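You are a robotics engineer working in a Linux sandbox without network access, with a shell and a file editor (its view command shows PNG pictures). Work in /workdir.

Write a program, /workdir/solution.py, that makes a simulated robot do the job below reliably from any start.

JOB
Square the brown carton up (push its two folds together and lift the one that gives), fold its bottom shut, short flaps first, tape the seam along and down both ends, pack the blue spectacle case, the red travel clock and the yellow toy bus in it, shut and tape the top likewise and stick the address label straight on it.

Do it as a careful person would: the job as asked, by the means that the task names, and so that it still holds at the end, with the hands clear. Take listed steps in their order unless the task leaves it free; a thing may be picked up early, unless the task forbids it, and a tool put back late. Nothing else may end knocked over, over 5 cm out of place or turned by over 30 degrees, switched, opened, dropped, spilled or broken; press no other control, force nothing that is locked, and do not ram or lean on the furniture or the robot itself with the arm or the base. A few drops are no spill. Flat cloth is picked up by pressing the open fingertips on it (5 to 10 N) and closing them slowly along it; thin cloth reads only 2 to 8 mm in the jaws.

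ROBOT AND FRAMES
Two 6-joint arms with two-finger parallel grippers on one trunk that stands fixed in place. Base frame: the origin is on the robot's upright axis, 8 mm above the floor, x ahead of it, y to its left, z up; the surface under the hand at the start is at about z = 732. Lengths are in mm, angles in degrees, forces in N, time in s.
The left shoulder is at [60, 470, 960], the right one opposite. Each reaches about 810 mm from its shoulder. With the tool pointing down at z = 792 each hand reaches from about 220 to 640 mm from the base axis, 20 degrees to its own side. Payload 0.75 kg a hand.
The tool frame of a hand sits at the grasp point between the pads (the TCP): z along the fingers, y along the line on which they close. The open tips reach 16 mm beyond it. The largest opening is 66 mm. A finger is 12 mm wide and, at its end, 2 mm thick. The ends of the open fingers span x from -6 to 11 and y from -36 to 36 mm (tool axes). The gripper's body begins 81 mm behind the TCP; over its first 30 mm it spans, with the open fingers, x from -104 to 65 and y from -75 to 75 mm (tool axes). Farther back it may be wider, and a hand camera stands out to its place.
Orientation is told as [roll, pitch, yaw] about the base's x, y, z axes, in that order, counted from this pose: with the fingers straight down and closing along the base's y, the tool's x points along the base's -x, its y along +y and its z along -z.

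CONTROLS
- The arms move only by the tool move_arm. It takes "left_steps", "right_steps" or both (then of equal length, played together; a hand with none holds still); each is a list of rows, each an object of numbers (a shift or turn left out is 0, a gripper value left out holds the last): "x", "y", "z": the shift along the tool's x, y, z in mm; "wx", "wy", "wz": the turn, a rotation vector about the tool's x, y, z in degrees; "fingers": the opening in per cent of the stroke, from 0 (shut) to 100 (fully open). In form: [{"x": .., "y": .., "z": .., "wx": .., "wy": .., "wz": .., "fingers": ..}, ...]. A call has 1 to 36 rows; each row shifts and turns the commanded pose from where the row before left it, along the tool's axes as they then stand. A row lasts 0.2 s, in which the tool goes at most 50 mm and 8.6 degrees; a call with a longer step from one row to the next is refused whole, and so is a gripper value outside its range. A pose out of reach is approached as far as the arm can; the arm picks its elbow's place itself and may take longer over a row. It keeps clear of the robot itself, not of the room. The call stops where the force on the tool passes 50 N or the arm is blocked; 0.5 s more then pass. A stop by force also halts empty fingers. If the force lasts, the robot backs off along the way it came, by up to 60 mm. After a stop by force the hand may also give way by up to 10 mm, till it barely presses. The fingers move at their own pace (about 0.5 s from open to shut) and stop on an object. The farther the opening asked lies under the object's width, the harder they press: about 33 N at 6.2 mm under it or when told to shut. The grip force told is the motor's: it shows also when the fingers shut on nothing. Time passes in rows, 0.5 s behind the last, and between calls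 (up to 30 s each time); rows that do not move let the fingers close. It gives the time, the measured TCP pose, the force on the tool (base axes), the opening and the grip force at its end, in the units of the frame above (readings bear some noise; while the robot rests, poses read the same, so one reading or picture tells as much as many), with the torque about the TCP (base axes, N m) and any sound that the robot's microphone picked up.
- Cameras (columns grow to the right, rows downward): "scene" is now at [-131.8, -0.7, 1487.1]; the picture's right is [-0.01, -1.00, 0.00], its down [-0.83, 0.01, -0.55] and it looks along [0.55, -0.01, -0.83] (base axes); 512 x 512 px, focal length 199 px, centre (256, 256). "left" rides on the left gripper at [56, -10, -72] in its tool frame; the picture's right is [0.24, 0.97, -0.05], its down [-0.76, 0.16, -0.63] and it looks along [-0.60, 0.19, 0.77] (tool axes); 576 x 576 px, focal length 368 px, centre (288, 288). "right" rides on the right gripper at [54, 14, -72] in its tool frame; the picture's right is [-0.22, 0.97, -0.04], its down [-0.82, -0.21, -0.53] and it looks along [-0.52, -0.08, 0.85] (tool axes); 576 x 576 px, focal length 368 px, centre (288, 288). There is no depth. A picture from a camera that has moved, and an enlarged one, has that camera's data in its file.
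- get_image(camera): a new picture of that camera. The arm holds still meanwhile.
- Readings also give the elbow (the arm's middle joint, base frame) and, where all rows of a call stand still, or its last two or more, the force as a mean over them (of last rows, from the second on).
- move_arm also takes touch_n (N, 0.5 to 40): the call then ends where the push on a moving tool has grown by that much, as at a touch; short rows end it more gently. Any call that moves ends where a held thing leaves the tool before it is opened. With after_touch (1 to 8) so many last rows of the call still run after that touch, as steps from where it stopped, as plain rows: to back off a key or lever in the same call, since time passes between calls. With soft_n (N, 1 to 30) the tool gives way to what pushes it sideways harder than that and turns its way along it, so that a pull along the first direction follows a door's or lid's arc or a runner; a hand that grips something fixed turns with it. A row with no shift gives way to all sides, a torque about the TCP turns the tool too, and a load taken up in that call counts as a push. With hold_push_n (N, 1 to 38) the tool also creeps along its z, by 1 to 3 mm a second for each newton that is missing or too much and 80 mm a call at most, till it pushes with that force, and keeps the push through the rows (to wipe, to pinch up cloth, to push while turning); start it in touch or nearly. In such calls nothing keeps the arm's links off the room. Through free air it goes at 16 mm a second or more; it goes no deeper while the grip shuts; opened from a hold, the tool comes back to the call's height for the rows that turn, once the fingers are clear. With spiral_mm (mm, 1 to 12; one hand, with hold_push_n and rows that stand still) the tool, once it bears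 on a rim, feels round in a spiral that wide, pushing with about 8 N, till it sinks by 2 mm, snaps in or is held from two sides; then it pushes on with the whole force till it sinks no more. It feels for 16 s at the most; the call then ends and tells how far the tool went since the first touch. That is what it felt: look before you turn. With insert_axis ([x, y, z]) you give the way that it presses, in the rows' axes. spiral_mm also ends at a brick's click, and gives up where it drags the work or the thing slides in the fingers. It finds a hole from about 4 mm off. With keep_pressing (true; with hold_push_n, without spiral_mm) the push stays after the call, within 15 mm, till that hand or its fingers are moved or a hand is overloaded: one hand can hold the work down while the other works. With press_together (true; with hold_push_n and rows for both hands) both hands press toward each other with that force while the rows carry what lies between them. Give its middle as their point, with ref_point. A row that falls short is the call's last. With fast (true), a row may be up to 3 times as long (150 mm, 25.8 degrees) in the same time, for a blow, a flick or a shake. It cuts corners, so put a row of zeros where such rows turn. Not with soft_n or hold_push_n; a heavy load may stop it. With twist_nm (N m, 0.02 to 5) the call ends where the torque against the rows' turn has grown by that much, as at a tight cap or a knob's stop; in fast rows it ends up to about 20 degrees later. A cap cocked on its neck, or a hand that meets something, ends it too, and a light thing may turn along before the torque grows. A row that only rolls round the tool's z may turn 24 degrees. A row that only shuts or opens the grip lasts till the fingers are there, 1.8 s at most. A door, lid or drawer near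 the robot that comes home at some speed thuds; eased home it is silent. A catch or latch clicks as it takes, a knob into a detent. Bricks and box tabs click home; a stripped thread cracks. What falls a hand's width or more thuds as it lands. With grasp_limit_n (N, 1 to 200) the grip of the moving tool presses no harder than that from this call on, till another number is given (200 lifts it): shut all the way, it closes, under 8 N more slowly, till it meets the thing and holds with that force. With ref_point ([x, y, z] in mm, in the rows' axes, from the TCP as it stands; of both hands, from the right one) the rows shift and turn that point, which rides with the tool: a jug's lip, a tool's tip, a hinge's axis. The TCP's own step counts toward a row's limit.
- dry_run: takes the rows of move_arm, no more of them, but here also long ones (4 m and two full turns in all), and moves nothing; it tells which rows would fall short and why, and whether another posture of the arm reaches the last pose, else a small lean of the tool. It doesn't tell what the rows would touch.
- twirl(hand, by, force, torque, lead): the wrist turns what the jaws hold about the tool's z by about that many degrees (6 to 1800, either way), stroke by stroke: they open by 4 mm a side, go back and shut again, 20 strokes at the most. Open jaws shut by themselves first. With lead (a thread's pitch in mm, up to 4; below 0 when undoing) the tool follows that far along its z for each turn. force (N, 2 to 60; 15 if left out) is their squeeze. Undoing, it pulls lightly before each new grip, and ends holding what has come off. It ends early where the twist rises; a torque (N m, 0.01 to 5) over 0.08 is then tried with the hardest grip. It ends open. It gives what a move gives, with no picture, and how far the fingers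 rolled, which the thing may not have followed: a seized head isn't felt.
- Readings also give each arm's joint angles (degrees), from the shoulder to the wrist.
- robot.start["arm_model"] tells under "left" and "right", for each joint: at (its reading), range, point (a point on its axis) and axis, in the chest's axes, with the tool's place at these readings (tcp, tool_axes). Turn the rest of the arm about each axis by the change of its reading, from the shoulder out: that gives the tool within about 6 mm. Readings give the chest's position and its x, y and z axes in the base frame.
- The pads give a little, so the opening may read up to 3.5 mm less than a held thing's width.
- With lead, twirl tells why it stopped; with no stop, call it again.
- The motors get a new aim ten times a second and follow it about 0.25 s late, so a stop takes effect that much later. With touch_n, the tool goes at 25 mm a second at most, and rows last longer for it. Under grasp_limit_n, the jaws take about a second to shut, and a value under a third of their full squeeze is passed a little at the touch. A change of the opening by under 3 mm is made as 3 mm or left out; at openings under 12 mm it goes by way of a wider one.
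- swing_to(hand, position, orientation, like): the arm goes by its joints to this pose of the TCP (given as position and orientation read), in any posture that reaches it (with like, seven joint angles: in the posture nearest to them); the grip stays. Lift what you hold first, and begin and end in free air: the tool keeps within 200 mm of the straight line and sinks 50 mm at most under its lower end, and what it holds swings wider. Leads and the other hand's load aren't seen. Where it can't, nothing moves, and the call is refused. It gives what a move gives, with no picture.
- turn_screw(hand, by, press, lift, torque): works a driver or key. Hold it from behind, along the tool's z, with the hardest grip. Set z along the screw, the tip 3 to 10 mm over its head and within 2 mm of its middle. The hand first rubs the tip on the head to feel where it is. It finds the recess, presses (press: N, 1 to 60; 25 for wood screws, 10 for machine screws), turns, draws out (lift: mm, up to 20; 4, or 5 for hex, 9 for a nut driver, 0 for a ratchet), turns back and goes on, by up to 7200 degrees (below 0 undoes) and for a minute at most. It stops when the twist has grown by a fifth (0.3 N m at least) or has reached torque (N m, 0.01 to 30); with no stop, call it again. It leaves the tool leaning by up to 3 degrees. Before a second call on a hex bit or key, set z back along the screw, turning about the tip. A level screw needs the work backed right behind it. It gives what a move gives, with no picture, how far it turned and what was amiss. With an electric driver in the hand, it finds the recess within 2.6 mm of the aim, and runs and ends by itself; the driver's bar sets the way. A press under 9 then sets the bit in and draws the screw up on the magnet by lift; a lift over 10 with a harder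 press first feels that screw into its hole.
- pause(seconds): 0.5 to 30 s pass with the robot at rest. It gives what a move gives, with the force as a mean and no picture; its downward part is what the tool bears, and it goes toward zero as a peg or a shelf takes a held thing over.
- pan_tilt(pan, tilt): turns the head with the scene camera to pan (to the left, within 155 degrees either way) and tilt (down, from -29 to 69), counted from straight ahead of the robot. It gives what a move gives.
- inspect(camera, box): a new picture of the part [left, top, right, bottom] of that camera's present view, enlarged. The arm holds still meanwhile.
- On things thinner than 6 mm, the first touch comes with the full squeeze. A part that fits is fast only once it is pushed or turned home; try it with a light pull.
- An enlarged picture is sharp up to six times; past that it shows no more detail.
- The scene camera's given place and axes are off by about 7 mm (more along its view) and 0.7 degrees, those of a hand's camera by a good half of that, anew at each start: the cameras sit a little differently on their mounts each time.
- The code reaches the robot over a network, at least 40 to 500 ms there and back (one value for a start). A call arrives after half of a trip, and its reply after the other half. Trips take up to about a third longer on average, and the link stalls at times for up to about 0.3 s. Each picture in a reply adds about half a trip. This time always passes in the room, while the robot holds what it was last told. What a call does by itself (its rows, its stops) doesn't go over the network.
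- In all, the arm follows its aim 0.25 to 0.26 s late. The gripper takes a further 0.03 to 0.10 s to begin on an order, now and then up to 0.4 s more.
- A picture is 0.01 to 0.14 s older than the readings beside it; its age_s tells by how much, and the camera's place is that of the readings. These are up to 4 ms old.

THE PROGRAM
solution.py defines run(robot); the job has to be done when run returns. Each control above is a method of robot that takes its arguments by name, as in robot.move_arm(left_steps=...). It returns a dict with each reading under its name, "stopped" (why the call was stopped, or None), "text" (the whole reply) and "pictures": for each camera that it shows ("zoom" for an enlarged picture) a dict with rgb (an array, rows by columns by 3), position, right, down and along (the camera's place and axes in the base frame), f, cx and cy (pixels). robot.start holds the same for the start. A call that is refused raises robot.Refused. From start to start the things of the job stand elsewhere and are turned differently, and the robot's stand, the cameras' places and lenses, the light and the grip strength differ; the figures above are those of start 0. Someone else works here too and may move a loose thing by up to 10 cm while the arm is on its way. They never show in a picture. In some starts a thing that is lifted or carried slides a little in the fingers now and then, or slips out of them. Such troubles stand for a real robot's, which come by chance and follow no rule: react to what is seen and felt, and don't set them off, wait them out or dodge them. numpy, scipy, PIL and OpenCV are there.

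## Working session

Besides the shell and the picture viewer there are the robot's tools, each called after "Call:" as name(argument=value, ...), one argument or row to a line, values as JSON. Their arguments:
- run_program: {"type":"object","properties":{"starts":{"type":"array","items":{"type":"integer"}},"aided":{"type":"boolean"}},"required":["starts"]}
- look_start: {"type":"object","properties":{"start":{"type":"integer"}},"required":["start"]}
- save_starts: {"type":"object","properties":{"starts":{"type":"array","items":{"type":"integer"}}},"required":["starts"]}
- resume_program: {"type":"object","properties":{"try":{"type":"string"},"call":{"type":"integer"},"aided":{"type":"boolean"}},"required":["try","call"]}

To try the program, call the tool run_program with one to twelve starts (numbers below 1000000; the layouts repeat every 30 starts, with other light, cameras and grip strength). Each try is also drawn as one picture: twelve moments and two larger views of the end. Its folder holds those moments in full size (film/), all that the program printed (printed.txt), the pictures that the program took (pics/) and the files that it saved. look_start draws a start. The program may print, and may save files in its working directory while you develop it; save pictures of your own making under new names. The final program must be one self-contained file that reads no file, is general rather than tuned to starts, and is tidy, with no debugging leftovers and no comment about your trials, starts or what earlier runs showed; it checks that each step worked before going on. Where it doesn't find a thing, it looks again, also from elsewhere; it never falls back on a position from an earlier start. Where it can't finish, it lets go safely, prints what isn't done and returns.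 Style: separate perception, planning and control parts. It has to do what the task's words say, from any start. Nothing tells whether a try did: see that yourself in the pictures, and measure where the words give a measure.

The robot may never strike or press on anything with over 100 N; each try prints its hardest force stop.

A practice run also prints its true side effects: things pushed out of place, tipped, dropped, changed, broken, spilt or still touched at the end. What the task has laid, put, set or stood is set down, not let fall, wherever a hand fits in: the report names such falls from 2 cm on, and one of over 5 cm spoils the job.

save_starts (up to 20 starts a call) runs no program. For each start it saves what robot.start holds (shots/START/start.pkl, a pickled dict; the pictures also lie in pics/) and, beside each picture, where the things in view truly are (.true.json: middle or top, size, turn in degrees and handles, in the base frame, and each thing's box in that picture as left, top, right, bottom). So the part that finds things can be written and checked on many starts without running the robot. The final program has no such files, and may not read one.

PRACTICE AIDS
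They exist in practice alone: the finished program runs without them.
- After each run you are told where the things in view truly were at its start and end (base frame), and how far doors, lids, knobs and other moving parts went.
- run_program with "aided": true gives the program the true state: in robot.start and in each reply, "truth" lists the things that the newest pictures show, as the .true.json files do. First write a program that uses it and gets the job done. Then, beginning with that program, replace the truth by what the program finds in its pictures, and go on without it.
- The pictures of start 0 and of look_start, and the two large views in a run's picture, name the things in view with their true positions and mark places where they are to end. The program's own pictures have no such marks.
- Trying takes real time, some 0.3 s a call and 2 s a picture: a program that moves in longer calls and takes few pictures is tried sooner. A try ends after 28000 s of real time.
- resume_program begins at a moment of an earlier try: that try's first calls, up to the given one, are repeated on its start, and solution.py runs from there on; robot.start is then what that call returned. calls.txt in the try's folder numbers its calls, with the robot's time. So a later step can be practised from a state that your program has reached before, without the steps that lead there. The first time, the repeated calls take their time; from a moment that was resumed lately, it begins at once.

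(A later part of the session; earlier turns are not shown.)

View /workdir/tmp/m.png

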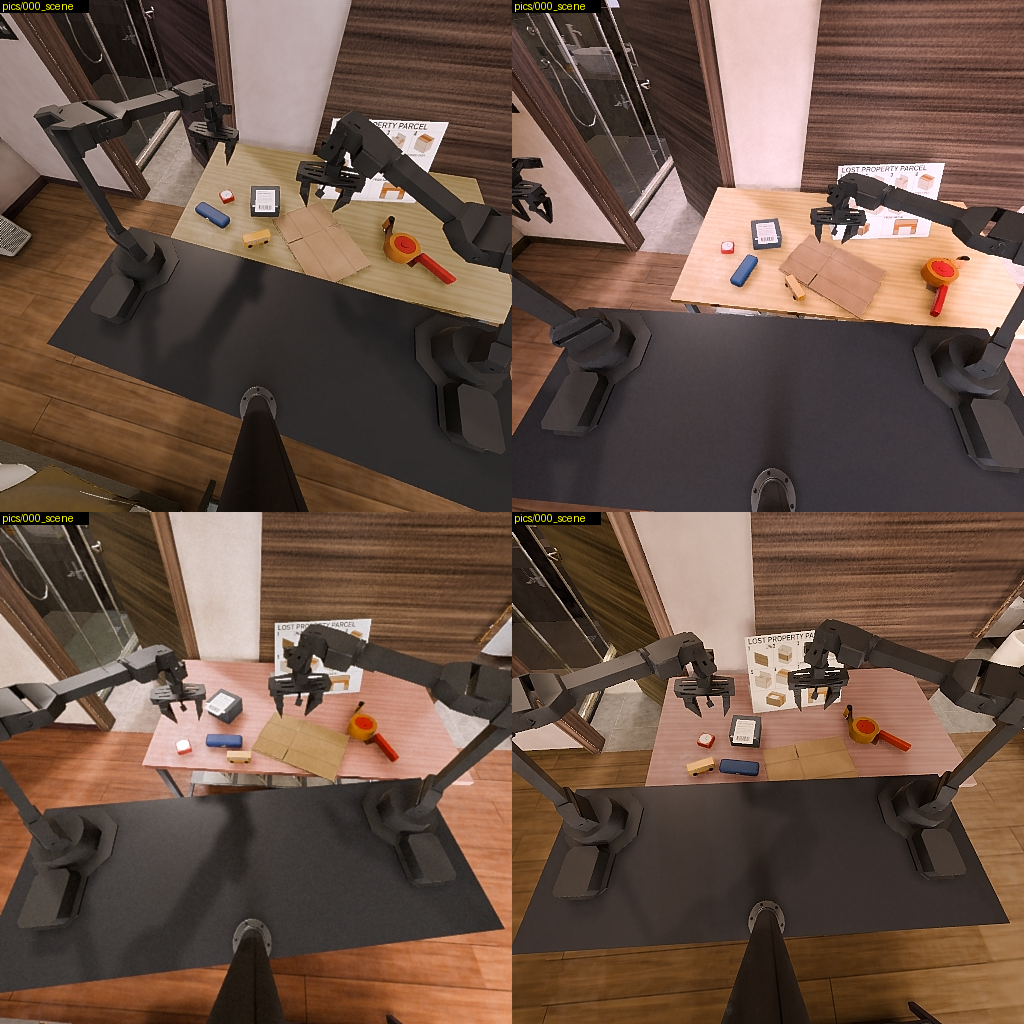

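```bash
cd /workdir; cat dev/sub.py; cp -r src tmp/src_ctx15a; cat > tmp/e.py <<'E'
import sys; sys.path.insert(0,'/workdir/dev')
from sub import *
between('i_','def plan_flat_place(scene):','        opening = plan_opening(moved, boxes)','''def can_slide(carton, end, blocks):
    """Whether the flat carton's middle can go straight to a frame, at most brushing things on the way."""
    start = amid(carton)
    points = start.local(carton.outline())
    needed = np.minimum(blocks.gaps(start.at(points)) - 3, 7)
    return all((blocks.gaps(start.toward(end, share).at(points)) >= needed - brushing).all()
               for share, brushing in ((1, 0), (0.5, 10), (0.75, 10), (0.25, 10)))


def plan_flat_place(scene):
    """Where the flat carton can be opened, as near as may be to where it lies."""
    carton, start = scene.carton, amid(scene.carton)

    def slacks(moved, boxes):
        yield Kinematics('left').margin(Kinematics('left').inverse(FOLD_GRIPS['left'][-1].pose(moved))) / 12
        yield scene.edge_distance(moved.base.at([(0, 0, 0), (LENGTH + WIDTH, 0, 0)])).min() / 40 - 1.5
        yield can_slide(carton, amid(moved), Blocks(boxes))
''')
between('i_','def plan_sliding(scene, place):','DRAG_PUSH =','''def plan_sliding(scene, place):
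    """The flat carton as far toward a place as both hands can slide it by its ends, and their goals for that.

    While the left cannot get at it, the right pushes it along."""
    start, blocks = amid(scene.carton), Blocks(scene.boxes())

    def plans(end, force, all_offsets):
        @functools.lru_cache(maxsize=None)
        def shove(side, y):
            edge = upright(-SIDES[side] * (LENGTH + WIDTH) / 2, y, 0, 90 - 90 * SIDES[side])
            return plan_shove(scene, side, [start.toward(end, share) @ edge for share in np.linspace(0, 1, 4)], force)

        moved = scene.carton._replace(base=end @ start.inverse() @ scene.carton.base)
        for offsets in all_offsets if can_slide(scene.carton, end, blocks) else ():
            if all(shove(side, y) for side, y in offsets.items()):
                ways = {side: shove(side, y).option for side, y in offsets.items()}
                yield Choice((moved, ways), min(shove(side, y).slack for side, y in offsets.items()))

    both = [{'left': y, 'right': y + skew} for y, skew in around(either_way(90, 30), either_way(90, 30)) if abs(y + skew) <= 90]
    stages = [plans(start.toward(amid(place), share) @ upright(back, 0, 0, 0), 4.0, both)
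              for share, back in ((1, 0), (1, 20), (0.6, 0), (1, 50), (0.6, 40), (0.3, 0), (0.3, 30))]
    stages += [plans(start @ upright(-60, -y / 3, 0, 0), 0.0, [{'right': y}]) for y in either_way(90, 30)]
    for stage in stages:
        best = best_of(stage, lambda choice: 1.5 * choice.slack - 0.3)
        if best:
            return best.option
    return best


''')
sub('p_',"carton, ways = self.scene.carton, plan_sliding(self.scene, place).needed","carton, (moved, ways) = self.scene.carton, plan_sliding(self.scene, place).needed")
sub('p_',"""        moved = ways['right'][-1].pose.p - ways['right'][0].pose.p
        self.scene.carton = place if 'left' in ways else carton._replace(base=carton.base.shifted(moved))
""","""        self.scene.carton = moved
""")
E
python3 tmp/e.py; sed -i "s/(p.option or {}).items()/(p.option or (0,{}))[1].items()/; s/s=f'{time.time()-t:.1f}s {p.slack:.2f}'/s=f'{time.time()-t:.1f}s {p.slack:.2f} '+(f'rest{f0(amid(p.option[0]).gap(amid(place)))}' if p else '')/" tmp/t2.py; cd dev; time OMP_NUM_THREADS=1 python3 ../tmp/t2.py
```

```text
def sub(f,a,b,n=1):
    import glob
    f=glob.glob('/workdir/src/'+f+'*')[0]; s=open(f).read(); assert s.count(a)>=1 and (n==0 or s.count(a)==n),(f,s.count(a),a); open(f,'w').write(s.replace(a,b))
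def between(f,a,b,new):
    import glob
    f=glob.glob('/workdir/src/'+f+'*')[0]; s=open(f).read(); i=s.index(a); j=s.index(b,i+1) if b else len(s); open(f,'w').write(s[:i]+new+s[j:])
1 0.1s 1.00 rest[0, 0] l y25 [-59, 32, -90] r y25 [121, 20, -90]
2 0.0s 1.00 rest[0, 0] l y5 [-79, 20, 90] r y3 [61, 20, 90]
3 0.1s 0.85 rest[0, 0] l y-25 [-86, 43, 90] r y-35 [94, 8, 90]
4 3.3s 0.33 rest[28, 37] l y-2 [-47, 8, 90] r y-2 [93, 8, -90] | 0.2s 0.52 rest[0, 0] l y31 [-64, 8, -90] r y26 [76, 8, 90] | HIT left feeder make_room>slide_flat_carton
9 0.1s 0.66 rest[0, 0] l y3 [-40, 43, -90] r y3 [60, 20, 90]
10 0.0s 0.84 rest[0, 0] l y3 [-66, 20, 90] r y-5 [74, 20, 90]
11 0.8s 1.71 rest[19, 13] r y-3 [117, 20, 90] | 0.1s 0.79 rest[0, 0] l y-28 [-54, 32, -90] r y-32 [126, 20, 90]
13 0.1s 0.88 rest[0, 0] l y-58 [-58, 20, -90] r y-25 [82, 20, 90]
15 0.9s 0.28 rest[106, 21] r y1 [149, 32, 90] | 0.9s 0.80 rest[47, 21] r y1 [149, 20, -90] | 0.3s 0.73 rest[0, 0] l y-65 [-97, 43, -90] r y-28 [163, 20, 90]
16 0.2s 0.99 rest[0, 0] l y-62 [-13, 32, 90] r y-64 [87, 20, 90]
17 0.2s 0.92 rest[0, 0] l y-31 [-13, 20, 90] r y-25 [87, 20, 90]
18 0.1s 0.77 rest[0, 0] l y3 [-55, 32, -90] r y-27 [45, 20, 90]
19 0.2s 0.73 rest[0, 0] l y-25 [-79, 20, 90] r y-57 [61, 8, -90]
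20 0.4s 0.92 rest[0, 0] l y5 [-64, 20, 90] r y35 [116, 20, -90]
21 0.0s 0.67 rest[0, 0] l y-35 [-94, 20, -90] r y-35 [86, 20, 90]
22 0.2s 0.82 rest[0, 0] l y-32 [-6, 20, 90] r y-34 [94, 20, 90]
23 0.9s 0.21 rest[25, 16] l y-32 [-29, 32, -90] r y-34 [71, 8, 90] | 0.1s 0.92 rest[0, 0] l y-28 [-54, 32, 90] r y-35 [86, 20, 90]
24 0.5s 0.35 rest[46, 39] l y-62 [-30, 32, 90] r y-34 [70, 20, 90] | 0.1s 1.14 rest[0, 0] l y-27 [-61, 32, 90] r y-35 [79, 20, 90]
25 0.0s 1.09 rest[0, 0] l y-5 [-100, 20, -90] r y-5 [80, 20, 90]
26 2.4s 0.21 rest[49, 2] l y89 [-3, 20, 90] r y85 [97, 20, 90] | 0.3s 0.49 rest[0, 0] l y59 [-4, 8, -90] r y65 [96, 20, 90]
27 0.1s 0.65 rest[0, 0] l y5 [-85, 20, 90] r y-33 [135, 20, 90]
28 0.0s 0.92 rest[0, 0] l y-35 [-92, 20, -90] r y-35 [88, 20, 90]
29 0.1s 0.67 rest[0, 0] l y-1 [-10, 20, -90] r y-35 [90, 20, -90]
real	0m26.655s
user	0m51.421s
sys	0m0.126s
```

```bash
cd /workdir; sed -i 's/for share in np.linspace(0, 1, 4)\], force)/for share in np.linspace(0, 1, 5)], force)/' src/i_plan_steps.py; python3 build.py get_ready,square_up; cat dev/s.sh; cat src/z_dev.py | head -110
```

```text
#!/bin/bash
# short log without the truth's angles
bash /workdir/dev/l.sh "$@" | sed 's/ [a-z]*f=[-0-9]*//g; s/ [a-z]w=[0-9]*//g; s/<<lambda>//; s/colours_in<//' | grep -v '^  File'


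# ------------------------------------------------------------------ development harness
import pickle, json, base64, time, sys, zlib
from PIL import Image
LOG=open('log.txt','w',buffering=1)
def f1(v): return np.round(np.asarray(v, float), 1).tolist()
def f0(v): return np.round(np.asarray(v, float)).astype(int).tolist()
_print=print
def log(*a): _print(*a,file=LOG)
def print(*a): log('PRINT',*a); _print(*a)
def plain(o):
    return pickle.dumps(o)
class Spy:
    def __init__(s,robot,n=0):
        s.r=robot; s.n=n; s.start=robot.start; s.Refused=robot.Refused; s.T={}; s.t=robot.start.get('clock',0); s.fresh={}
    def __getattr__(s,name):
        def call(**k):
            try: r=getattr(s.r,name)(**k)
            except s.Refused as e:
                s.n+=1; log(f'#{s.n} REFUSED',name,e); raise
            s.n+=1; s.t=r.get('clock',s.t)
            t=r.get('truth') or []
            if r.get('pictures'):
                s.fresh={x['name']:x for x in (t['things'] if isinstance(t,dict) else t)}; s.T.update(s.fresh)
            extra=[l for l in r['text'].split('\n') if 'reach' in l or 'heard' in l]
            if r['stopped'] or extra: log(f'#{s.n} !!',name,(r['stopped'] or '')[:150],[e[:170] for e in extra])
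            return r
        return call
def short(n): return ''.join(w[0] for w in n.split()[2:])
def truth_line(T):
    c=T.get('brown carton',{})
    return ' '.join(f"{short(n)}={t['now']:.0f}" for n,t in sorted(T.items()) if 'now' in t and abs(t['now'])>1.5)+f" {c.get('centre','')} {c.get('yaw','')} {c.get('tilt','')}"
def save_pic(rig,p,tag):
    name=f'p{rig.robot.n:03d}_{tag}'
    Image.fromarray(p.rgb).save(name+'.png')
    pickle.dump(dict(cam=tuple(p.camera),f=p.focal,c=p.centre,hidden=np.packbits(p.hidden) if getattr(p,'hidden',None) is not None else None,truth=rig.robot.fresh,table=rig.calibration.table,errors=rig.calibration.errors,
        arms={h:(a.q_read,a.width) for h,a in rig.arms.items()}),open(name+'.pkl','wb'))
_raw,_view,_move=Rig.raw_view,Rig.view,Rig.move
def _raw2(s,*a):
    p=_raw(s,*a)
    if sys._getframe(1).f_code.co_name!='view': save_pic(s,p,'raw')
    return p
def _view2(s,*a):
    dump(JOB,s.robot.n)
    p=_view(s,*a); f=sys._getframe(1); tag=f.f_code.co_name.strip('<>_'); save_pic(s,p,tag); log(f'#{s.robot.n} t={s.robot.t:.0f} view {tag}<{f.f_back.f_code.co_name}',truth_line(s.robot.fresh)); return p
def _move2(s,*a,**k):
    ok=_move(s,*a,**k); f=sys._getframe(1)
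    if f.f_code.co_name in ('grip','shift'): f=f.f_back
    if f.f_code.co_name!='travel' or max(norm(x.shortfall) for h,x in s.arms.items() if h in k)>8:
        log(f'#{s.robot.n} {f.f_code.co_name}',*[f"{h[0].upper()} {f0(x.tip)} sf{f0(x.shortfall)} F{f0(x.force)} w{x.width:.0f}".replace(', ',',') for h,x in s.arms.items() if h in k])
    return ok
_hv=Rig.hand_view
def _hv2(s,side):
    dump(JOB,s.robot.n); p=_hv(s,side); save_pic(s,p,'hand'); log(f'#{s.robot.n} hand view'); return p
Rig.hand_view=_hv2
_view2.__name__='view'
Rig.raw_view,Rig.view,Rig.move=_raw2,_view2,_move2

class _P(pickle.Pickler):
    def persistent_id(s,o):
        if isinstance(o,Spy): return 'robot'
        if isinstance(o,Kind) or (isinstance(o,type) and globals().get(o.__name__) is o): return next(k for k,v in globals().items() if v is o)
class _U(pickle.Unpickler):
    def persistent_load(s,k): return s.spy if k=='robot' else globals()[k]
def dump(job,name):
    job.rig.wide_view.rgb=job.rig.wide_view.rgb[:,:1]*0
    with open(f'cp_{name}.pkl','wb') as f: _P(f).dump((job.rig.robot.n,job.__dict__))
def checkpoint(job,name):
    dump(job,name)
    log(f'== {name} done #{job.rig.robot.n} t={job.rig.robot.t:.0f}')
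_look=Scene.look_at_carton; _quality=Edges.quality
def _quality2(s,l):
    r=_quality(s,l); s.last=r; Edges.last=r; return r
def _look2(s,*a,**k):
    c=_look(s,*a,**k); pickle.dump([[tuple(x.base),*x[1:]] for x in (a[0],c or a[0])]+[{n:v for n,v in k.items() if n!='shapes'}],open(f'p{s.view.__self__.robot.n:03d}.fit','wb'))
    log('  carton q=%.2f len=%.0f'%Edges.last,*((f0(c.panels()[0].corners().mean(0)),'yaw %.1f corner %.1f'%(c.base.yaw,c.corner),f0(c.flaps)) if c else ('NONE',))); return c
Scene.look_at_carton=_look2; Edges.quality=_quality2
def run(robot):
    import io, traceback
    global JOB
    spy=Spy(robot); job=JOB=Job(spy)
    if STATE:
        loaded=[]
        for st in STATE:
            u=_U(io.BytesIO(zlib.decompress(base64.b64decode(st)))); u.spy=spy; loaded.append(u.load())
        spy.n,d=min(loaded,key=lambda x:sum(np.abs(x[1]['arms'][h].q_read-job.arms[h].q_read).sum()+np.abs(x[1]['arms'][h].force-job.arms[h].force).sum()*.01 for h in SIDES)); job.__dict__.update(d); log('resumed at',spy.n)
        for a in job.arms.values(): a.__dict__.setdefault('opening',a.width)
        job.scene.__dict__.setdefault('gun_droops',False)
    for name in DEV_STEPS:
        try: (getattr(job,name) if hasattr(job,name) else lambda: globals()[name](job))()
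        except Exception as e:
            log(traceback.format_exc()); print('FAILED',name,f'#{spy.n}',repr(e)[:150]); break
        checkpoint(job,name)
def PEEP(job):
    job.rig.view(job.scene.carton.middle+60*UP,230)
def peeping(*names):
    m=Rig.move
    def move(s,*a,**k):
        ok=_move(s,*a,**k); f=sys._getframe(1)
        if f.f_code.co_name!='travel': log(f'#{s.robot.n} {f.f_code.co_name}',*[f"{h[0].upper()} {f0(x.tip)} sf{f0(x.shortfall)} F{f0(x.force)} w{x.width:.0f}".replace(', ',',') for h,x in s.arms.items() if h in k])
        if f.f_code.co_name in names: PEEP(JOB)
        return ok
    Rig.move=move
```

Call:
run_program(
  starts=[101,108,124,135,143,144,146,136],
  aided=true,
)

```text
start 101: the program ran to its end; ended at 381 s after 177 calls; force stops 0; side effects: none; picture: runs/134_start101/film.png
truly, at the start (base frame, mm): brown carton middle [307.0, -336.0, 732.0], turned -103.0 degrees; blue spectacle case middle [360.0, 38.0, 749.0], turned -116.0 degrees; brown carton inside top [264.0, -326.0, 804.0], turned -103.0 degrees; red travel clock middle [484.0, 68.0, 744.0], turned 122.0 degrees; yellow toy bus middle [398.0, -114.0, 750.0], turned 6.0 degrees; address label middle [559.0, -119.0, 806.0], turned -128.0 degrees; brown carton back wall middle [275.0, -473.0, 741.0], turned to 178.0 degrees (shut 90.0, open 0.0); brown carton back bottom flap middle [191.0, -453.0, 741.0], turned to 0.0 degrees (shut 90.0, open 0.0); brown carton front bottom flap middle [223.0, -317.0, 732.0], turned to 0.0 degrees (shut 90.0, open 0.0); brown carton left wall middle [315.0, -302.0, 739.0], turned to 2.0 degrees (shut 90.0, open 0.0); brown carton left bottom flap middle [235.0, -283.0, 739.0], turned to 0.0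 degrees (shut 90.0, open 0.0); brown carton back top flap middle [360.0, -492.0, 741.0], turned to 0.0 degrees (shut 90.0, open 0.0); brown carton front top flap middle [391.0, -356.0, 732.0], turned to 0.0 degrees (shut 90.0, open 0.0); brown carton left top flap middle [396.0, -321.0, 739.0], turned to 0.0 degrees (shut 90.0, open 0.0); label feeder middle [579.0, -134.0, 768.0], turned -128.0 degrees
truly, at the end (base frame, mm): brown carton middle [337.0, -258.0, 732.0], turned -82.0 degrees; blue spectacle case middle [360.0, 38.0, 749.0], turned -116.0 degrees; red travel clock middle [484.0, 68.0, 744.0], turned 122.0 degrees; yellow toy bus middle [385.0, 177.0, 750.0], turned 8.0 degrees; address label middle [559.0, -119.0, 806.0], turned -128.0 degrees; brown carton back wall middle [341.0, -280.0, 874.0], turned to 99.1 degrees (shut 90.0, open 0.0); brown carton right wall middle [354.0, -375.0, 803.0], turned to 80.9 degrees (shut 90.0, open 0.0); brown carton back top flap middle [426.0, -268.0, 874.0], turned to 0.0 degrees (shut 90.0, open 0.0); brown carton left wall middle [324.0, -163.0, 804.0], turned to 80.9 degrees (shut 90.0, open 0.0); brown carton back bottom flap middle [255.0, -292.0, 874.0], turned to 0.0 degrees (shut 90.0, open 0.0); brown carton right top flap middle [436.0, -363.0, 803.0], turned to -0.0 degrees (shut 90.0, open 0.0); brown carton left top flap middle [406.0, -151.0, 804.0], turned to 0.0 degrees (shut 90.0, open 0.0); brown carton right bottom flap middle [272.0, -386.0, 803.0], turned to -0.0 degrees (shut 90.0, open 0.0); brown carton left bottom flap middle [242.0, -174.0, 804.0], turned to 0.0 degrees (shut 90.0, open 0.0); brown carton front bottom flap middle [252.0, -270.0, 733.0], turned to 0.6 degrees (shut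 90.0, open 0.0); label feeder middle [579.0, -134.0, 768.0], turned -128.0 degrees
truly, parts that move: brown carton back wall turns from 90 (shut) to 0 (open) degrees: 178 at the start, 45 to 178 on the way, 99.1 at the end; brown carton back bottom flap turns from 90 (shut) to 0 (open) degrees: 0 at the start, 0 to 0 on the way, 0 at the end; brown carton front bottom flap turns from 90 (shut) to 0 (open) degrees: 0 at the start, 0 to 0.6 on the way, 0.6 at the end; brown carton left wall turns from 90 (shut) to 0 (open) degrees: 2 at the start, 2 to 135 on the way, 80.9 at the end; brown carton left bottom flap turns from 90 (shut) to 0 (open) degrees: 0 at the start, 0 to 0 on the way, 0 at the end; brown carton back top flap turns from 90 (shut) to 0 (open) degrees: 0 at the start, 0 to 0 on the way, 0 at the end; brown carton front top flap turns from 90 (shut) to 0 (open) degrees: 0 at the start, 0 to 1.2 on the way, 1.2 at the end; brown carton left top flap turns from 90 (shut) to 0 (open) degrees: 0 at the start, 0 to 0 on the way, 0 at the end
Once more, since the toy bus had to be pulled nearer.

start 108: the program ran to its end; ended at 589 s after 282 calls; force stops 0; side effects: none; picture: runs/134_start108/film.png
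truly, at the start (base frame, mm): brown carton middle [395.0, -230.0, 745.0], turned -96.0 degrees; blue spectacle case middle [391.0, 228.0, 761.0], turned 56.0 degrees; brown carton inside top [351.0, -225.0, 817.0], turned -96.0 degrees; red travel clock middle [580.0, 145.0, 757.0], turned -39.0 degrees; yellow toy bus middle [367.0, 90.0, 763.0], turned 152.0 degrees; address label middle [501.0, -50.0, 819.0], turned -60.0 degrees; brown carton back top flap middle [467.0, -378.0, 754.0], turned to 0.0 degrees (shut 90.0, open 0.0); brown carton back wall middle [381.0, -369.0, 754.0], turned to 178.0 degrees (shut 90.0, open 0.0); brown carton front top flap middle [481.0, -239.0, 745.0], turned to 0.0 degrees (shut 90.0, open 0.0); brown carton left top flap middle [481.0, -203.0, 752.0], turned to 0.0 degrees (shut 90.0, open 0.0); brown carton left wall middle [399.0, -195.0, 752.0], turned to 2.0 degrees (shut 90.0, open 0.0); brown carton back bottom flap middle [295.0, -360.0, 754.0], turned to 0.0 degrees (shut 90.0, open 0.0); parcel leaflet middle [700.0, -357.0, 876.0], turned -105.0 degrees; brown carton front bottom flap middle [310.0, -221.0, 745.0], turned to 0.0 degrees (shut 90.0, open 0.0); brown carton left bottom flap middle [317.0, -186.0, 752.0], turned to 0.0 degrees (shut 90.0, open 0.0); label feeder middle [523.0, -37.0, 781.0], turned -60.0 degrees
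truly, at the end (base frame, mm): brown carton middle [341.0, -171.0, 745.0], turned -82.0 degrees; blue spectacle case middle [391.0, 228.0, 761.0], turned 56.0 degrees; red travel clock middle [580.0, 145.0, 757.0], turned -39.0 degrees; yellow toy bus middle [367.0, 90.0, 763.0], turned 152.0 degrees; address label middle [507.0, -50.0, 831.0], turned -60.0 degrees; brown carton back wall middle [343.0, -187.0, 888.0], turned to 96.9 degrees (shut 90.0, open 0.0); brown carton back bottom flap middle [258.0, -200.0, 888.0], turned to 0.0 degrees (shut 90.0, open 0.0); brown carton left wall middle [327.0, -73.0, 817.0], turned to 83.1 degrees (shut 90.0, open 0.0); brown carton right wall middle [358.0, -285.0, 817.0], turned to 83.1 degrees (shut 90.0, open 0.0); brown carton right bottom flap middle [276.0, -296.0, 816.0], turned to 0.3 degrees (shut 90.0, open 0.0); brown carton left top flap middle [408.0, -61.0, 817.0], turned to 0.3 degrees (shut 90.0, open 0.0); brown carton left bottom flap middle [245.0, -85.0, 817.0], turned to 0.0 degrees (shut 90.0, open 0.0); brown carton back top flap middle [429.0, -175.0, 888.0], turned to 0.0 degrees (shut 90.0, open 0.0); brown carton right top flap middle [439.0, -273.0, 816.0], turned to -0.0 degrees (shut 90.0, open 0.0); label feeder middle [523.0, -37.0, 781.0], turned -60.0 degrees; brown carton front bottom flap middle [256.0, -183.0, 746.0], turned to 1.1 degrees (shut 90.0, open 0.0)
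truly, parts that move: brown carton back top flap turns from 90 (shut) to 0 (open) degrees: 0 at the start, 0 to 0 on the way, 0 at the end; brown carton back wall turns from 90 (shut) to 0 (open) degrees: 178 at the start, 45 to 178 on the way, 96.9 at the end; brown carton front top flap turns from 90 (shut) to 0 (open) degrees: 0 at the start, 0 to 0.6 on the way, 0.6 at the end; brown carton left top flap turns from 90 (shut) to 0 (open) degrees: 0 at the start, 0 to 2 on the way, 0.3 at the end; brown carton left wall turns from 90 (shut) to 0 (open) degrees: 2 at the start, 2 to 135 on the way, 83.1 at the end; brown carton back bottom flap turns from 90 (shut) to 0 (open) degrees: 0 at the start, 0 to 0 on the way, 0 at the end; brown carton front bottom flap turns from 90 (shut) to 0 (open) degrees: 0 at the start, 0 to 1.1 on the way, 1.1 at the end; brown carton left bottom flap turns from 90 (shut) to 0 (open) degrees: 0 at the start, 0 to 0 on the way, 0 at the end
Once more, since the carton does not stay square.

start 124: the program ran to its end; ended at 278 s after 144 calls; force stops 0; side effects: none; picture: runs/134_start124/film.png
truly, at the start (base frame, mm): blue spectacle case middle [367.0, 374.0, 760.0], turned -109.0 degrees; brown carton inside top [400.0, 7.0, 816.0], turned -138.0 degrees; red travel clock middle [483.0, 356.0, 756.0], turned -135.0 degrees; yellow toy bus middle [307.0, 162.0, 764.0], turned 124.0 degrees; address label middle [456.0, 172.0, 818.0], turned -75.0 degrees; brown carton back bottom flap middle [267.0, -55.0, 753.0], turned to 0.0 degrees (shut 90.0, open 0.0); label feeder middle [481.0, 179.0, 780.0], turned -75.0 degrees; brown carton back wall middle [324.0, -119.0, 753.0], turned to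 178.0 degrees (shut 90.0, open 0.0); brown carton front bottom flap middle [372.0, 38.0, 744.0], turned to 0.0 degrees (shut 90.0, open 0.0); brown carton left bottom flap middle [401.0, 59.0, 750.0], turned to 0.0 degrees (shut 90.0, open 0.0); brown carton left wall middle [455.0, -3.0, 750.0], turned to 2.0 degrees (shut 90.0, open 0.0); brown carton back top flap middle [382.0, -184.0, 753.0], turned to 0.0 degrees (shut 90.0, open 0.0); brown carton front top flap middle [486.0, -91.0, 744.0], turned to 0.0 degrees (shut 90.0, open 0.0); brown carton left top flap middle [510.0, -65.0, 750.0], turned to 0.0 degrees (shut 90.0, open 0.0)
truly, at the end (base frame, mm): brown carton middle [326.0, -72.0, 744.0], turned -96.0 degrees; blue spectacle case middle [367.0, 374.0, 760.0], turned -109.0 degrees; red travel clock middle [483.0, 356.0, 756.0], turned -135.0 degrees; yellow toy bus middle [283.0, 376.0, 764.0], turned 74.0 degrees; address label middle [456.0, 172.0, 818.0], turned -74.0 degrees; brown carton back wall middle [324.0, -93.0, 886.0], turned to 99.1 degrees (shut 90.0, open 0.0); brown carton right wall middle [313.0, -189.0, 815.0], turned to 80.9 degrees (shut 90.0, open 0.0); brown carton left wall middle [336.0, 24.0, 816.0], turned to 80.9 degrees (shut 90.0, open 0.0); brown carton back top flap middle [409.0, -103.0, 886.0], turned to 0.0 degrees (shut 90.0, open 0.0); brown carton back bottom flap middle [238.0, -84.0, 886.0], turned to 0.0 degrees (shut 90.0, open 0.0); brown carton left top flap middle [418.0, 15.0, 816.0], turned to 0.0 degrees (shut 90.0, open 0.0); brown carton right top flap middle [395.0, -198.0, 815.0], turned to -0.0 degrees (shut 90.0, open 0.0); label feeder middle [481.0, 179.0, 780.0], turned -74.0 degrees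; brown carton right bottom flap middle [231.0, -180.0, 815.0], turned to -0.0 degrees (shut 90.0, open 0.0); brown carton left bottom flap middle [254.0, 32.0, 815.0], turned to 0.3 degrees (shut 90.0, open 0.0); brown carton front bottom flap middle [240.0, -62.0, 744.0], turned to 0.0 degrees (shut 90.0, open 0.0)
truly, parts that move: brown carton back bottom flap turns from 90 (shut) to 0 (open) degrees: 0 at the start, 0 to 0 on the way, 0 at the end; brown carton back wall turns from 90 (shut) to 0 (open) degrees: 178 at the start, 45 to 178 on the way, 99.1 at the end; brown carton front bottom flap turns from 90 (shut) to 0 (open) degrees: 0 at the start, 0 to 0 on the way, 0 at the end; brown carton left bottom flap turns from 90 (shut) to 0 (open) degrees: 0 at the start, 0 to 0.4 on the way, 0.3 at the end; brown carton left wall turns from 90 (shut) to 0 (open) degrees: 2 at the start, 2 to 135 on the way, 80.9 at the end; brown carton back top flap turns from 90 (shut) to 0 (open) degrees: 0 at the start, 0 to 0 on the way, 0 at the end; brown carton front top flap turns from 90 (shut) to 0 (open) degrees: 0 at the start, 0 to 0.1 on the way, 0.1 at the end; brown carton left top flap turns from 90 (shut) to 0 (open) degrees: 0 at the start, 0 to 0 on the way, 0 at the end

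start 135: the program ran to its end; ended at 336 s after 174 calls; force stops 0; side effects: none; picture: runs/134_start135/film.png
truly, at the start (base frame, mm): brown carton middle [275.0, -420.0, 748.0], turned -111.0 degrees; blue spectacle case middle [322.0, -76.0, 764.0], turned -120.0 degrees; brown carton inside top [233.0, -404.0, 820.0], turned -111.0 degrees; red travel clock middle [584.0, 41.0, 761.0], turned -32.0 degrees; yellow toy bus middle [463.0, -9.0, 766.0], turned 85.0 degrees; address label middle [534.0, -173.0, 822.0], turned -110.0 degrees; brown carton left top flap middle [364.0, -416.0, 755.0], turned to 0.0 degrees (shut 90.0, open 0.0); brown carton left wall middle [287.0, -387.0, 755.0], turned to 2.0 degrees (shut 90.0, open 0.0); brown carton front top flap middle [356.0, -451.0, 748.0], turned to 0.0 degrees (shut 90.0, open 0.0); brown carton left bottom flap middle [210.0, -358.0, 755.0], turned to 0.0 degrees (shut 90.0, open 0.0); brown carton back wall middle [225.0, -551.0, 757.0], turned to 178.0 degrees (shut 90.0, open 0.0); brown carton back top flap middle [306.0, -581.0, 757.0], turned to 0.0 degrees (shut 90.0, open 0.0); label feeder middle [559.0, -182.0, 784.0], turned -110.0 degrees; parcel leaflet middle [680.0, -509.0, 879.0], turned -102.0 degrees; red tape gun middle [280.0, -753.0, 776.0], turned -47.0 degrees
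truly, at the end (base frame, mm): brown carton middle [311.0, -268.0, 748.0], turned -91.0 degrees; blue spectacle case middle [410.0, 175.0, 764.0], turned 165.0 degrees; yellow toy bus middle [463.0, -9.0, 766.0], turned 85.0 degrees; address label middle [534.0, -173.0, 822.0], turned -110.0 degrees; brown carton back wall middle [311.0, -289.0, 891.0], turned to 98.8 degrees (shut 90.0, open 0.0); brown carton back top flap middle [397.0, -290.0, 890.0], turned to 0.0 degrees (shut 90.0, open 0.0); brown carton right wall middle [309.0, -385.0, 819.0], turned to 81.2 degrees (shut 90.0, open 0.0); brown carton back bottom flap middle [224.0, -288.0, 890.0], turned to 0.0 degrees (shut 90.0, open 0.0); brown carton left wall middle [312.0, -171.0, 820.0], turned to 81.2 degrees (shut 90.0, open 0.0); brown carton right top flap middle [392.0, -386.0, 819.0], turned to -0.0 degrees (shut 90.0, open 0.0); brown carton left top flap middle [394.0, -172.0, 820.0], turned to 0.0 degrees (shut 90.0, open 0.0); brown carton right bottom flap middle [227.0, -384.0, 819.0], turned to -0.0 degrees (shut 90.0, open 0.0); brown carton left bottom flap middle [230.0, -170.0, 820.0], turned to 0.0 degrees (shut 90.0, open 0.0); brown carton front bottom flap middle [224.0, -266.0, 749.0], turned to 0.2 degrees (shut 90.0, open 0.0); label feeder middle [559.0, -182.0, 784.0], turned -110.0 degrees; parcel leaflet middle [680.0, -509.0, 879.0], turned -102.0 degrees
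truly, parts that move: brown carton left top flap turns from 90 (shut) to 0 (open) degrees: 0 at the start, 0 to 0 on the way, 0 at the end; brown carton left wall turns from 90 (shut) to 0 (open) degrees: 2 at the start, 2 to 135 on the way, 81.2 at the end; brown carton front top flap turns from 90 (shut) to 0 (open) degrees: 0 at the start, 0 to 0 on the way, 0 at the end; brown carton left bottom flap turns from 90 (shut) to 0 (open) degrees: 0 at the start, 0 to 0 on the way, 0 at the end; brown carton back wall turns from 90 (shut) to 0 (open) degrees: 178 at the start, 45 to 178 on the way, 98.8 at the end; brown carton back top flap turns from 90 (shut) to 0 (open) degrees: 0 at the start, 0 to 0 on the way, 0 at the end; brown carton back bottom flap turns from 90 (shut) to 0 (open) degrees: 0 at the start, 0 to 0 on the way, 0 at the end; brown carton front bottom flap turns from 90 (shut) to 0 (open) degrees: 0 at the start, 0 to 0.2 on the way, 0.2 at the end

start 143: the program ran to its end; ended at 381 s after 209 calls; force stops 0; side effects: none; picture: runs/134_start143/film.png
truly, at the start (base frame, mm): blue spectacle case middle [397.0, 141.0, 762.0], turned 157.0 degrees; brown carton inside top [426.0, -117.0, 818.0], turned -124.0 degrees; red travel clock middle [514.0, 229.0, 757.0], turned -85.0 degrees; yellow toy bus middle [326.0, -53.0, 764.0], turned 30.0 degrees; address label middle [549.0, 64.0, 819.0], turned -79.0 degrees; brown carton back bottom flap middle [312.0, -209.0, 755.0], turned to 0.0 degrees (shut 90.0, open 0.0); brown carton back wall middle [383.0, -257.0, 755.0], turned to 178.0 degrees (shut 90.0, open 0.0); brown carton front bottom flap middle [391.0, -93.0, 746.0], turned to 0.0 degrees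 (shut 90.0, open 0.0); brown carton left bottom flap middle [414.0, -66.0, 752.0], turned to 0.0 degrees (shut 90.0, open 0.0); brown carton left wall middle [482.0, -113.0, 752.0], turned to 2.0 degrees (shut 90.0, open 0.0); brown carton back top flap middle [454.0, -306.0, 755.0], turned to 0.0 degrees (shut 90.0, open 0.0); brown carton front top flap middle [534.0, -191.0, 746.0], turned to 0.0 degrees (shut 90.0, open 0.0); brown carton left top flap middle [550.0, -160.0, 752.0], turned to 0.0 degrees (shut 90.0, open 0.0); label feeder middle [575.0, 69.0, 782.0], turned -79.0 degrees; parcel leaflet middle [709.0, -425.0, 877.0], turned -85.0 degrees
truly, at the end (base frame, mm): brown carton middle [416.0, -209.0, 746.0], turned -91.0 degrees; blue spectacle case middle [397.0, 141.0, 762.0], turned 157.0 degrees; red travel clock middle [514.0, 229.0, 757.0], turned -85.0 degrees; yellow toy bus middle [350.0, 326.0, 764.0], turned 4.0 degrees; address label middle [549.0, 64.0, 819.0], turned -79.0 degrees; brown carton back wall middle [415.0, -232.0, 888.0], turned to 99.4 degrees (shut 90.0, open 0.0); brown carton right wall middle [413.0, -327.0, 817.0], turned to 80.6 degrees (shut 90.0, open 0.0); brown carton back bottom flap middle [329.0, -230.0, 887.0], turned to 0.5 degrees (shut 90.0, open 0.0); brown carton back top flap middle [501.0, -234.0, 888.0], turned to 0.0 degrees (shut 90.0, open 0.0); brown carton left wall middle [418.0, -114.0, 817.0], turned to 80.6 degrees (shut 90.0, open 0.0); brown carton right bottom flap middle [330.0, -326.0, 816.0], turned to -0.1 degrees (shut 90.0, open 0.0); brown carton right top flap middle [495.0, -329.0, 816.0], turned to -0.0 degrees (shut 90.0, open 0.0); brown carton left bottom flap middle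 [335.0, -112.0, 817.0], turned to 0.3 degrees (shut 90.0, open 0.0); brown carton left top flap middle [500.0, -116.0, 817.0], turned to 0.0 degrees (shut 90.0, open 0.0); label feeder middle [575.0, 69.0, 782.0], turned -79.0 degrees; brown carton front bottom flap middle [329.0, -207.0, 746.0], turned to 0.2 degrees (shut 90.0, open 0.0)
truly, parts that move: brown carton back bottom flap turns from 90 (shut) to 0 (open) degrees: 0 at the start, 0 to 0.5 on the way, 0.5 at the end; brown carton back wall turns from 90 (shut) to 0 (open) degrees: 178 at the start, 45 to 178 on the way, 99.4 at the end; brown carton front bottom flap turns from 90 (shut) to 0 (open) degrees: 0 at the start, 0 to 0.2 on the way, 0.2 at the end; brown carton left bottom flap turns from 90 (shut) to 0 (open) degrees: 0 at the start, 0 to 0.4 on the way, 0.3 at the end; brown carton left wall turns from 90 (shut) to 0 (open) degrees: 2 at the start, 2 to 135 on the way, 80.6 at the end; brown carton back top flap turns from 90 (shut) to 0 (open) degrees: 0 at the start, 0 to 0 on the way, 0 at the end; brown carton front top flap turns from 90 (shut) to 0 (open) degrees: 0 at the start, 0 to 0.4 on the way, 0.3 at the end; brown carton left top flap turns from 90 (shut) to 0 (open) degrees: 0 at the start, 0 to 0 on the way, 0 at the end

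start 144: the program ran to its end; ended at 318 s after 169 calls; force stops 0; side effects: none; picture: runs/134_start144/film.png
truly, at the start (base frame, mm): brown carton middle [459.0, -199.0, 746.0], turned -122.0 degrees; blue spectacle case middle [451.0, 59.0, 762.0], turned -98.0 degrees; brown carton inside top [421.0, -176.0, 818.0], turned -122.0 degrees; red travel clock middle [440.0, 224.0, 757.0], turned 16.0 degrees; yellow toy bus middle [366.0, 2.0, 763.0], turned 84.0 degrees; address label middle [610.0, 69.0, 819.0], turned -129.0 degrees; brown carton back bottom flap middle [312.0, -273.0, 755.0], turned to 0.0 degrees (shut 90.0, open 0.0); brown carton back wall middle [385.0, -318.0, 755.0], turned to 178.0 degrees (shut 90.0, open 0.0); brown carton front bottom flap middle [385.0, -154.0, 746.0], turned to 0.0 degrees (shut 90.0, open 0.0); brown carton left bottom flap middle [407.0, -126.0, 752.0], turned to 0.0 degrees (shut 90.0, open 0.0); brown carton left wall middle [477.0, -169.0, 752.0], turned to 2.0 degrees (shut 90.0, open 0.0); brown carton back top flap middle [459.0, -364.0, 755.0], turned to 0.0 degrees (shut 90.0, open 0.0); brown carton front top flap middle [532.0, -245.0, 746.0], turned to 0.0 degrees (shut 90.0, open 0.0); brown carton left top flap middle [547.0, -213.0, 752.0], turned to 0.0 degrees (shut 90.0, open 0.0); label feeder middle [630.0, 52.0, 782.0], turned -129.0 degrees; red tape gun middle [432.0, -544.0, 773.0], turned 15.0 degrees
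truly, at the end (base frame, mm): brown carton middle [418.0, -161.0, 746.0], turned -100.0 degrees; blue spectacle case middle [526.0, 252.0, 762.0], turned -71.0 degrees; red travel clock middle [440.0, 224.0, 757.0], turned 16.0 degrees; yellow toy bus middle [449.0, 151.0, 763.0], turned 10.0 degrees; address label middle [610.0, 69.0, 819.0], turned -129.0 degrees; brown carton back wall middle [414.0, -186.0, 887.0], turned to 100.6 degrees (shut 90.0, open 0.0); brown carton right wall middle [397.0, -279.0, 816.0], turned to 79.4 degrees (shut 90.0, open 0.0); brown carton back top flap middle [499.0, -202.0, 887.0], turned to 0.0 degrees (shut 90.0, open 0.0); brown carton back bottom flap middle [329.0, -171.0, 887.0], turned to 0.0 degrees (shut 90.0, open 0.0); brown carton left wall middle [435.0, -69.0, 817.0], turned to 79.4 degrees (shut 90.0, open 0.0); brown carton right top flap middle [478.0, -294.0, 816.0], turned to 0.0 degrees (shut 90.0, open 0.0); brown carton right bottom flap middle [316.0, -264.0, 816.0], turned to -0.0 degrees (shut 90.0, open 0.0); brown carton left top flap middle [516.0, -83.0, 817.0], turned to 0.0 degrees (shut 90.0, open 0.0); brown carton left bottom flap middle [354.0, -54.0, 817.0], turned to 0.0 degrees (shut 90.0, open 0.0); label feeder middle [630.0, 52.0, 782.0], turned -129.0 degrees; brown carton front top flap middle [503.0, -177.0, 746.0], turned to 0.0 degrees (shut 90.0, open 0.0)
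truly, parts that move: brown carton back bottom flap turns from 90 (shut) to 0 (open) degrees: 0 at the start, 0 to 0 on the way, 0 at the end; brown carton back wall turns from 90 (shut) to 0 (open) degrees: 178 at the start, 45 to 178 on the way, 100.6 at the end; brown carton front bottom flap turns from 90 (shut) to 0 (open) degrees: 0 at the start, 0 to 0.2 on the way, 0.1 at the end; brown carton left bottom flap turns from 90 (shut) to 0 (open) degrees: 0 at the start, 0 to 0 on the way, 0 at the end; brown carton left wall turns from 90 (shut) to 0 (open) degrees: 2 at the start, 2 to 135 on the way, 79.4 at the end; brown carton back top flap turns from 90 (shut) to 0 (open) degrees: 0 at the start, 0 to 0 on the way, 0 at the end; brown carton front top flap turns from 90 (shut) to 0 (open) degrees: 0 at the start, 0 to 0.1 on the way, 0 at the end; brown carton left top flap turns from 90 (shut) to 0 (open) degrees: 0 at the start, 0 to 0 on the way, 0 at the end

start 146: the program ran to its end; ended at 234 s after 116 calls; force stops 0; side effects: none; picture: runs/134_start146/film.png
truly, at the start (base frame, mm): blue spectacle case middle [282.0, 84.0, 749.0], turned -99.0 degrees; brown carton inside top [221.0, -133.0, 804.0], turned -81.0 degrees; red travel clock middle [422.0, 226.0, 744.0], turned -112.0 degrees; yellow toy bus middle [293.0, 232.0, 752.0], turned -72.0 degrees; address label middle [414.0, 60.0, 806.0], turned -98.0 degrees; brown carton back top flap middle [372.0, -252.0, 741.0], turned to 0.0 degrees (shut 90.0, open 0.0); brown carton front top flap middle [350.0, -114.0, 733.0], turned to 0.0 degrees (shut 90.0, open 0.0); brown carton left top flap middle [341.0, -80.0, 739.0], turned to 0.0 degrees (shut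 90.0, open 0.0); brown carton back wall middle [286.0, -265.0, 741.0], turned to 178.0 degrees (shut 90.0, open 0.0); label feeder middle [440.0, 56.0, 768.0], turned -98.0 degrees; brown carton left wall middle [260.0, -92.0, 739.0], turned to 2.0 degrees (shut 90.0, open 0.0); brown carton back bottom flap middle [201.0, -278.0, 741.0], turned to 0.0 degrees (shut 90.0, open 0.0); parcel leaflet middle [699.0, -172.0, 863.0], turned -83.0 degrees; red tape gun middle [417.0, -477.0, 760.0], turned 50.0 degrees
truly, at the end (base frame, mm): brown carton middle [304.0, -249.0, 733.0], turned -92.0 degrees; blue spectacle case middle [282.0, 84.0, 749.0], turned -99.0 degrees; red travel clock middle [422.0, 226.0, 744.0], turned -112.0 degrees; yellow toy bus middle [293.0, 232.0, 752.0], turned -72.0 degrees; address label middle [414.0, 60.0, 806.0], turned -98.0 degrees; brown carton back wall middle [303.0, -272.0, 874.0], turned to 99.5 degrees (shut 90.0, open 0.0); brown carton right wall middle [300.0, -367.0, 803.0], turned to 80.5 degrees (shut 90.0, open 0.0); brown carton back top flap middle [390.0, -275.0, 874.0], turned to 0.0 degrees (shut 90.0, open 0.0); brown carton left wall middle [307.0, -154.0, 804.0], turned to 80.5 degrees (shut 90.0, open 0.0); brown carton back bottom flap middle [217.0, -269.0, 874.0], turned to 0.0 degrees (shut 90.0, open 0.0); brown carton right top flap middle [383.0, -370.0, 803.0], turned to -0.0 degrees (shut 90.0, open 0.0); brown carton left top flap middle [389.0, -156.0, 804.0], turned to 0.0 degrees (shut 90.0, open 0.0); brown carton right bottom flap middle [218.0, -365.0, 803.0], turned to -0.0 degrees (shut 90.0, open 0.0); brown carton left bottom flap middle [225.0, -151.0, 804.0], turned to 0.0 degrees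 (shut 90.0, open 0.0); label feeder middle [440.0, 56.0, 768.0], turned -98.0 degrees; brown carton front bottom flap middle [218.0, -246.0, 733.0], turned to 0.0 degrees (shut 90.0, open 0.0)
truly, parts that move: brown carton back top flap turns from 90 (shut) to 0 (open) degrees: 0 at the start, 0 to 0 on the way, 0 at the end; brown carton front top flap turns from 90 (shut) to 0 (open) degrees: 0 at the start, 0 to 0 on the way, 0 at the end; brown carton left top flap turns from 90 (shut) to 0 (open) degrees: 0 at the start, 0 to 0 on the way, 0 at the end; brown carton back wall turns from 90 (shut) to 0 (open) degrees: 178 at the start, 45 to 178 on the way, 99.5 at the end; brown carton left wall turns from 90 (shut) to 0 (open) degrees: 2 at the start, 2 to 135 on the way, 80.5 at the end; brown carton back bottom flap turns from 90 (shut) to 0 (open) degrees: 0 at the start, 0 to 0 on the way, 0 at the end; brown carton left bottom flap turns from 90 (shut) to 0 (open) degrees: 0 at the start, 0 to 0 on the way, 0 at the end; brown carton front bottom flap turns from 90 (shut) to 0 (open) degrees: 0 at the start, 0 to 0 on the way, 0 at the end

start 136: the program ran to its end; ended at 1059 s after 600 calls; force stops 0; side effects: none; picture: runs/134_start136/film.png
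truly, at the start (base frame, mm): blue spectacle case middle [420.0, 277.0, 755.0], turned 136.0 degrees; brown carton inside top [452.0, -94.0, 809.0], turned -108.0 degrees; red travel clock middle [675.0, 154.0, 748.0], turned -87.0 degrees; yellow toy bus middle [395.0, 106.0, 757.0], turned 22.0 degrees; address label middle [541.0, 84.0, 811.0], turned -94.0 degrees; label feeder middle [567.0, 82.0, 773.0], turned -94.0 degrees; brown carton back bottom flap middle [368.0, -213.0, 746.0], turned to 0.0 degrees (shut 90.0, open 0.0); brown carton left bottom flap middle [428.0, -48.0, 744.0], turned to 0.0 degrees (shut 90.0, open 0.0); brown carton front bottom flap middle [413.0, -80.0, 737.0], turned to 0.0 degrees (shut 90.0, open 0.0); brown carton back wall middle [450.0, -240.0, 746.0], turned to 178.0 degrees (shut 90.0, open 0.0); brown carton left wall middle [506.0, -74.0, 744.0], turned to 2.0 degrees (shut 90.0, open 0.0); brown carton back top flap middle [532.0, -268.0, 746.0], turned to 0.0 degrees (shut 90.0, open 0.0); brown carton left top flap middle [584.0, -101.0, 744.0], turned to 0.0 degrees (shut 90.0, open 0.0); brown carton front top flap middle [577.0, -135.0, 737.0], turned to 0.0 degrees (shut 90.0, open 0.0)
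truly, at the end (base frame, mm): brown carton middle [451.0, -174.0, 737.0], turned -88.0 degrees; blue spectacle case middle [420.0, 277.0, 755.0], turned 136.0 degrees; red travel clock middle [675.0, 154.0, 748.0], turned -87.0 degrees; yellow toy bus middle [395.0, 106.0, 757.0], turned 22.0 degrees; address label middle [541.0, 84.0, 811.0], turned -94.0 degrees; brown carton back wall middle [452.0, -198.0, 879.0], turned to 100.1 degrees (shut 90.0, open 0.0); brown carton right wall middle [456.0, -293.0, 808.0], turned to 79.9 degrees (shut 90.0, open 0.0); brown carton left wall middle [447.0, -79.0, 809.0], turned to 79.9 degrees (shut 90.0, open 0.0); brown carton back bottom flap middle [366.0, -202.0, 879.0], turned to 0.5 degrees (shut 90.0, open 0.0); brown carton back top flap middle [538.0, -195.0, 879.0], turned to 0.1 degrees (shut 90.0, open 0.0); brown carton right bottom flap middle [374.0, -296.0, 808.0], turned to -0.1 degrees (shut 90.0, open 0.0); brown carton left bottom flap middle [365.0, -83.0, 809.0], turned to 0.3 degrees (shut 90.0, open 0.0); brown carton right top flap middle [538.0, -289.0, 808.0], turned to 0.1 degrees (shut 90.0, open 0.0); brown carton left top flap middle [529.0, -77.0, 809.0], turned to 1.3 degrees (shut 90.0, open 0.0); label feeder middle [567.0, 82.0, 773.0], turned -94.0 degrees; brown carton front bottom flap middle [365.0, -178.0, 738.0], turned to 0.8 degrees (shut 90.0, open 0.0)
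truly, parts that move: brown carton back bottom flap turns from 90 (shut) to 0 (open) degrees: 0 at the start, 0 to 0.5 on the way, 0.5 at the end; brown carton left bottom flap turns from 90 (shut) to 0 (open) degrees: 0 at the start, 0 to 0.4 on the way, 0.3 at the end; brown carton front bottom flap turns from 90 (shut) to 0 (open) degrees: 0 at the start, 0 to 0.8 on the way, 0.8 at the end; brown carton back wall turns from 90 (shut) to 0 (open) degrees: 178 at the start, 45 to 178 on the way, 100.1 at the end; brown carton left wall turns from 90 (shut) to 0 (open) degrees: 2 at the start, 2 to 135 on the way, 79.9 at the end; brown carton back top flap turns from 90 (shut) to 0 (open) degrees: 0 at the start, 0 to 0.1 on the way, 0.1 at the end; brown carton left top flap turns from 90 (shut) to 0 (open) degrees: 0 at the start, -0.8 to 12.8 on the way, 1.3 at the end; brown carton front top flap turns from 90 (shut) to 0 (open) degrees: 0 at the start, 0 to 1.3 on the way, 0.8 at the end
Once more, since the folds do not give.
Once more, since a fold has slipped off the fingertips.
Once more, since the carton does not stay square.
```

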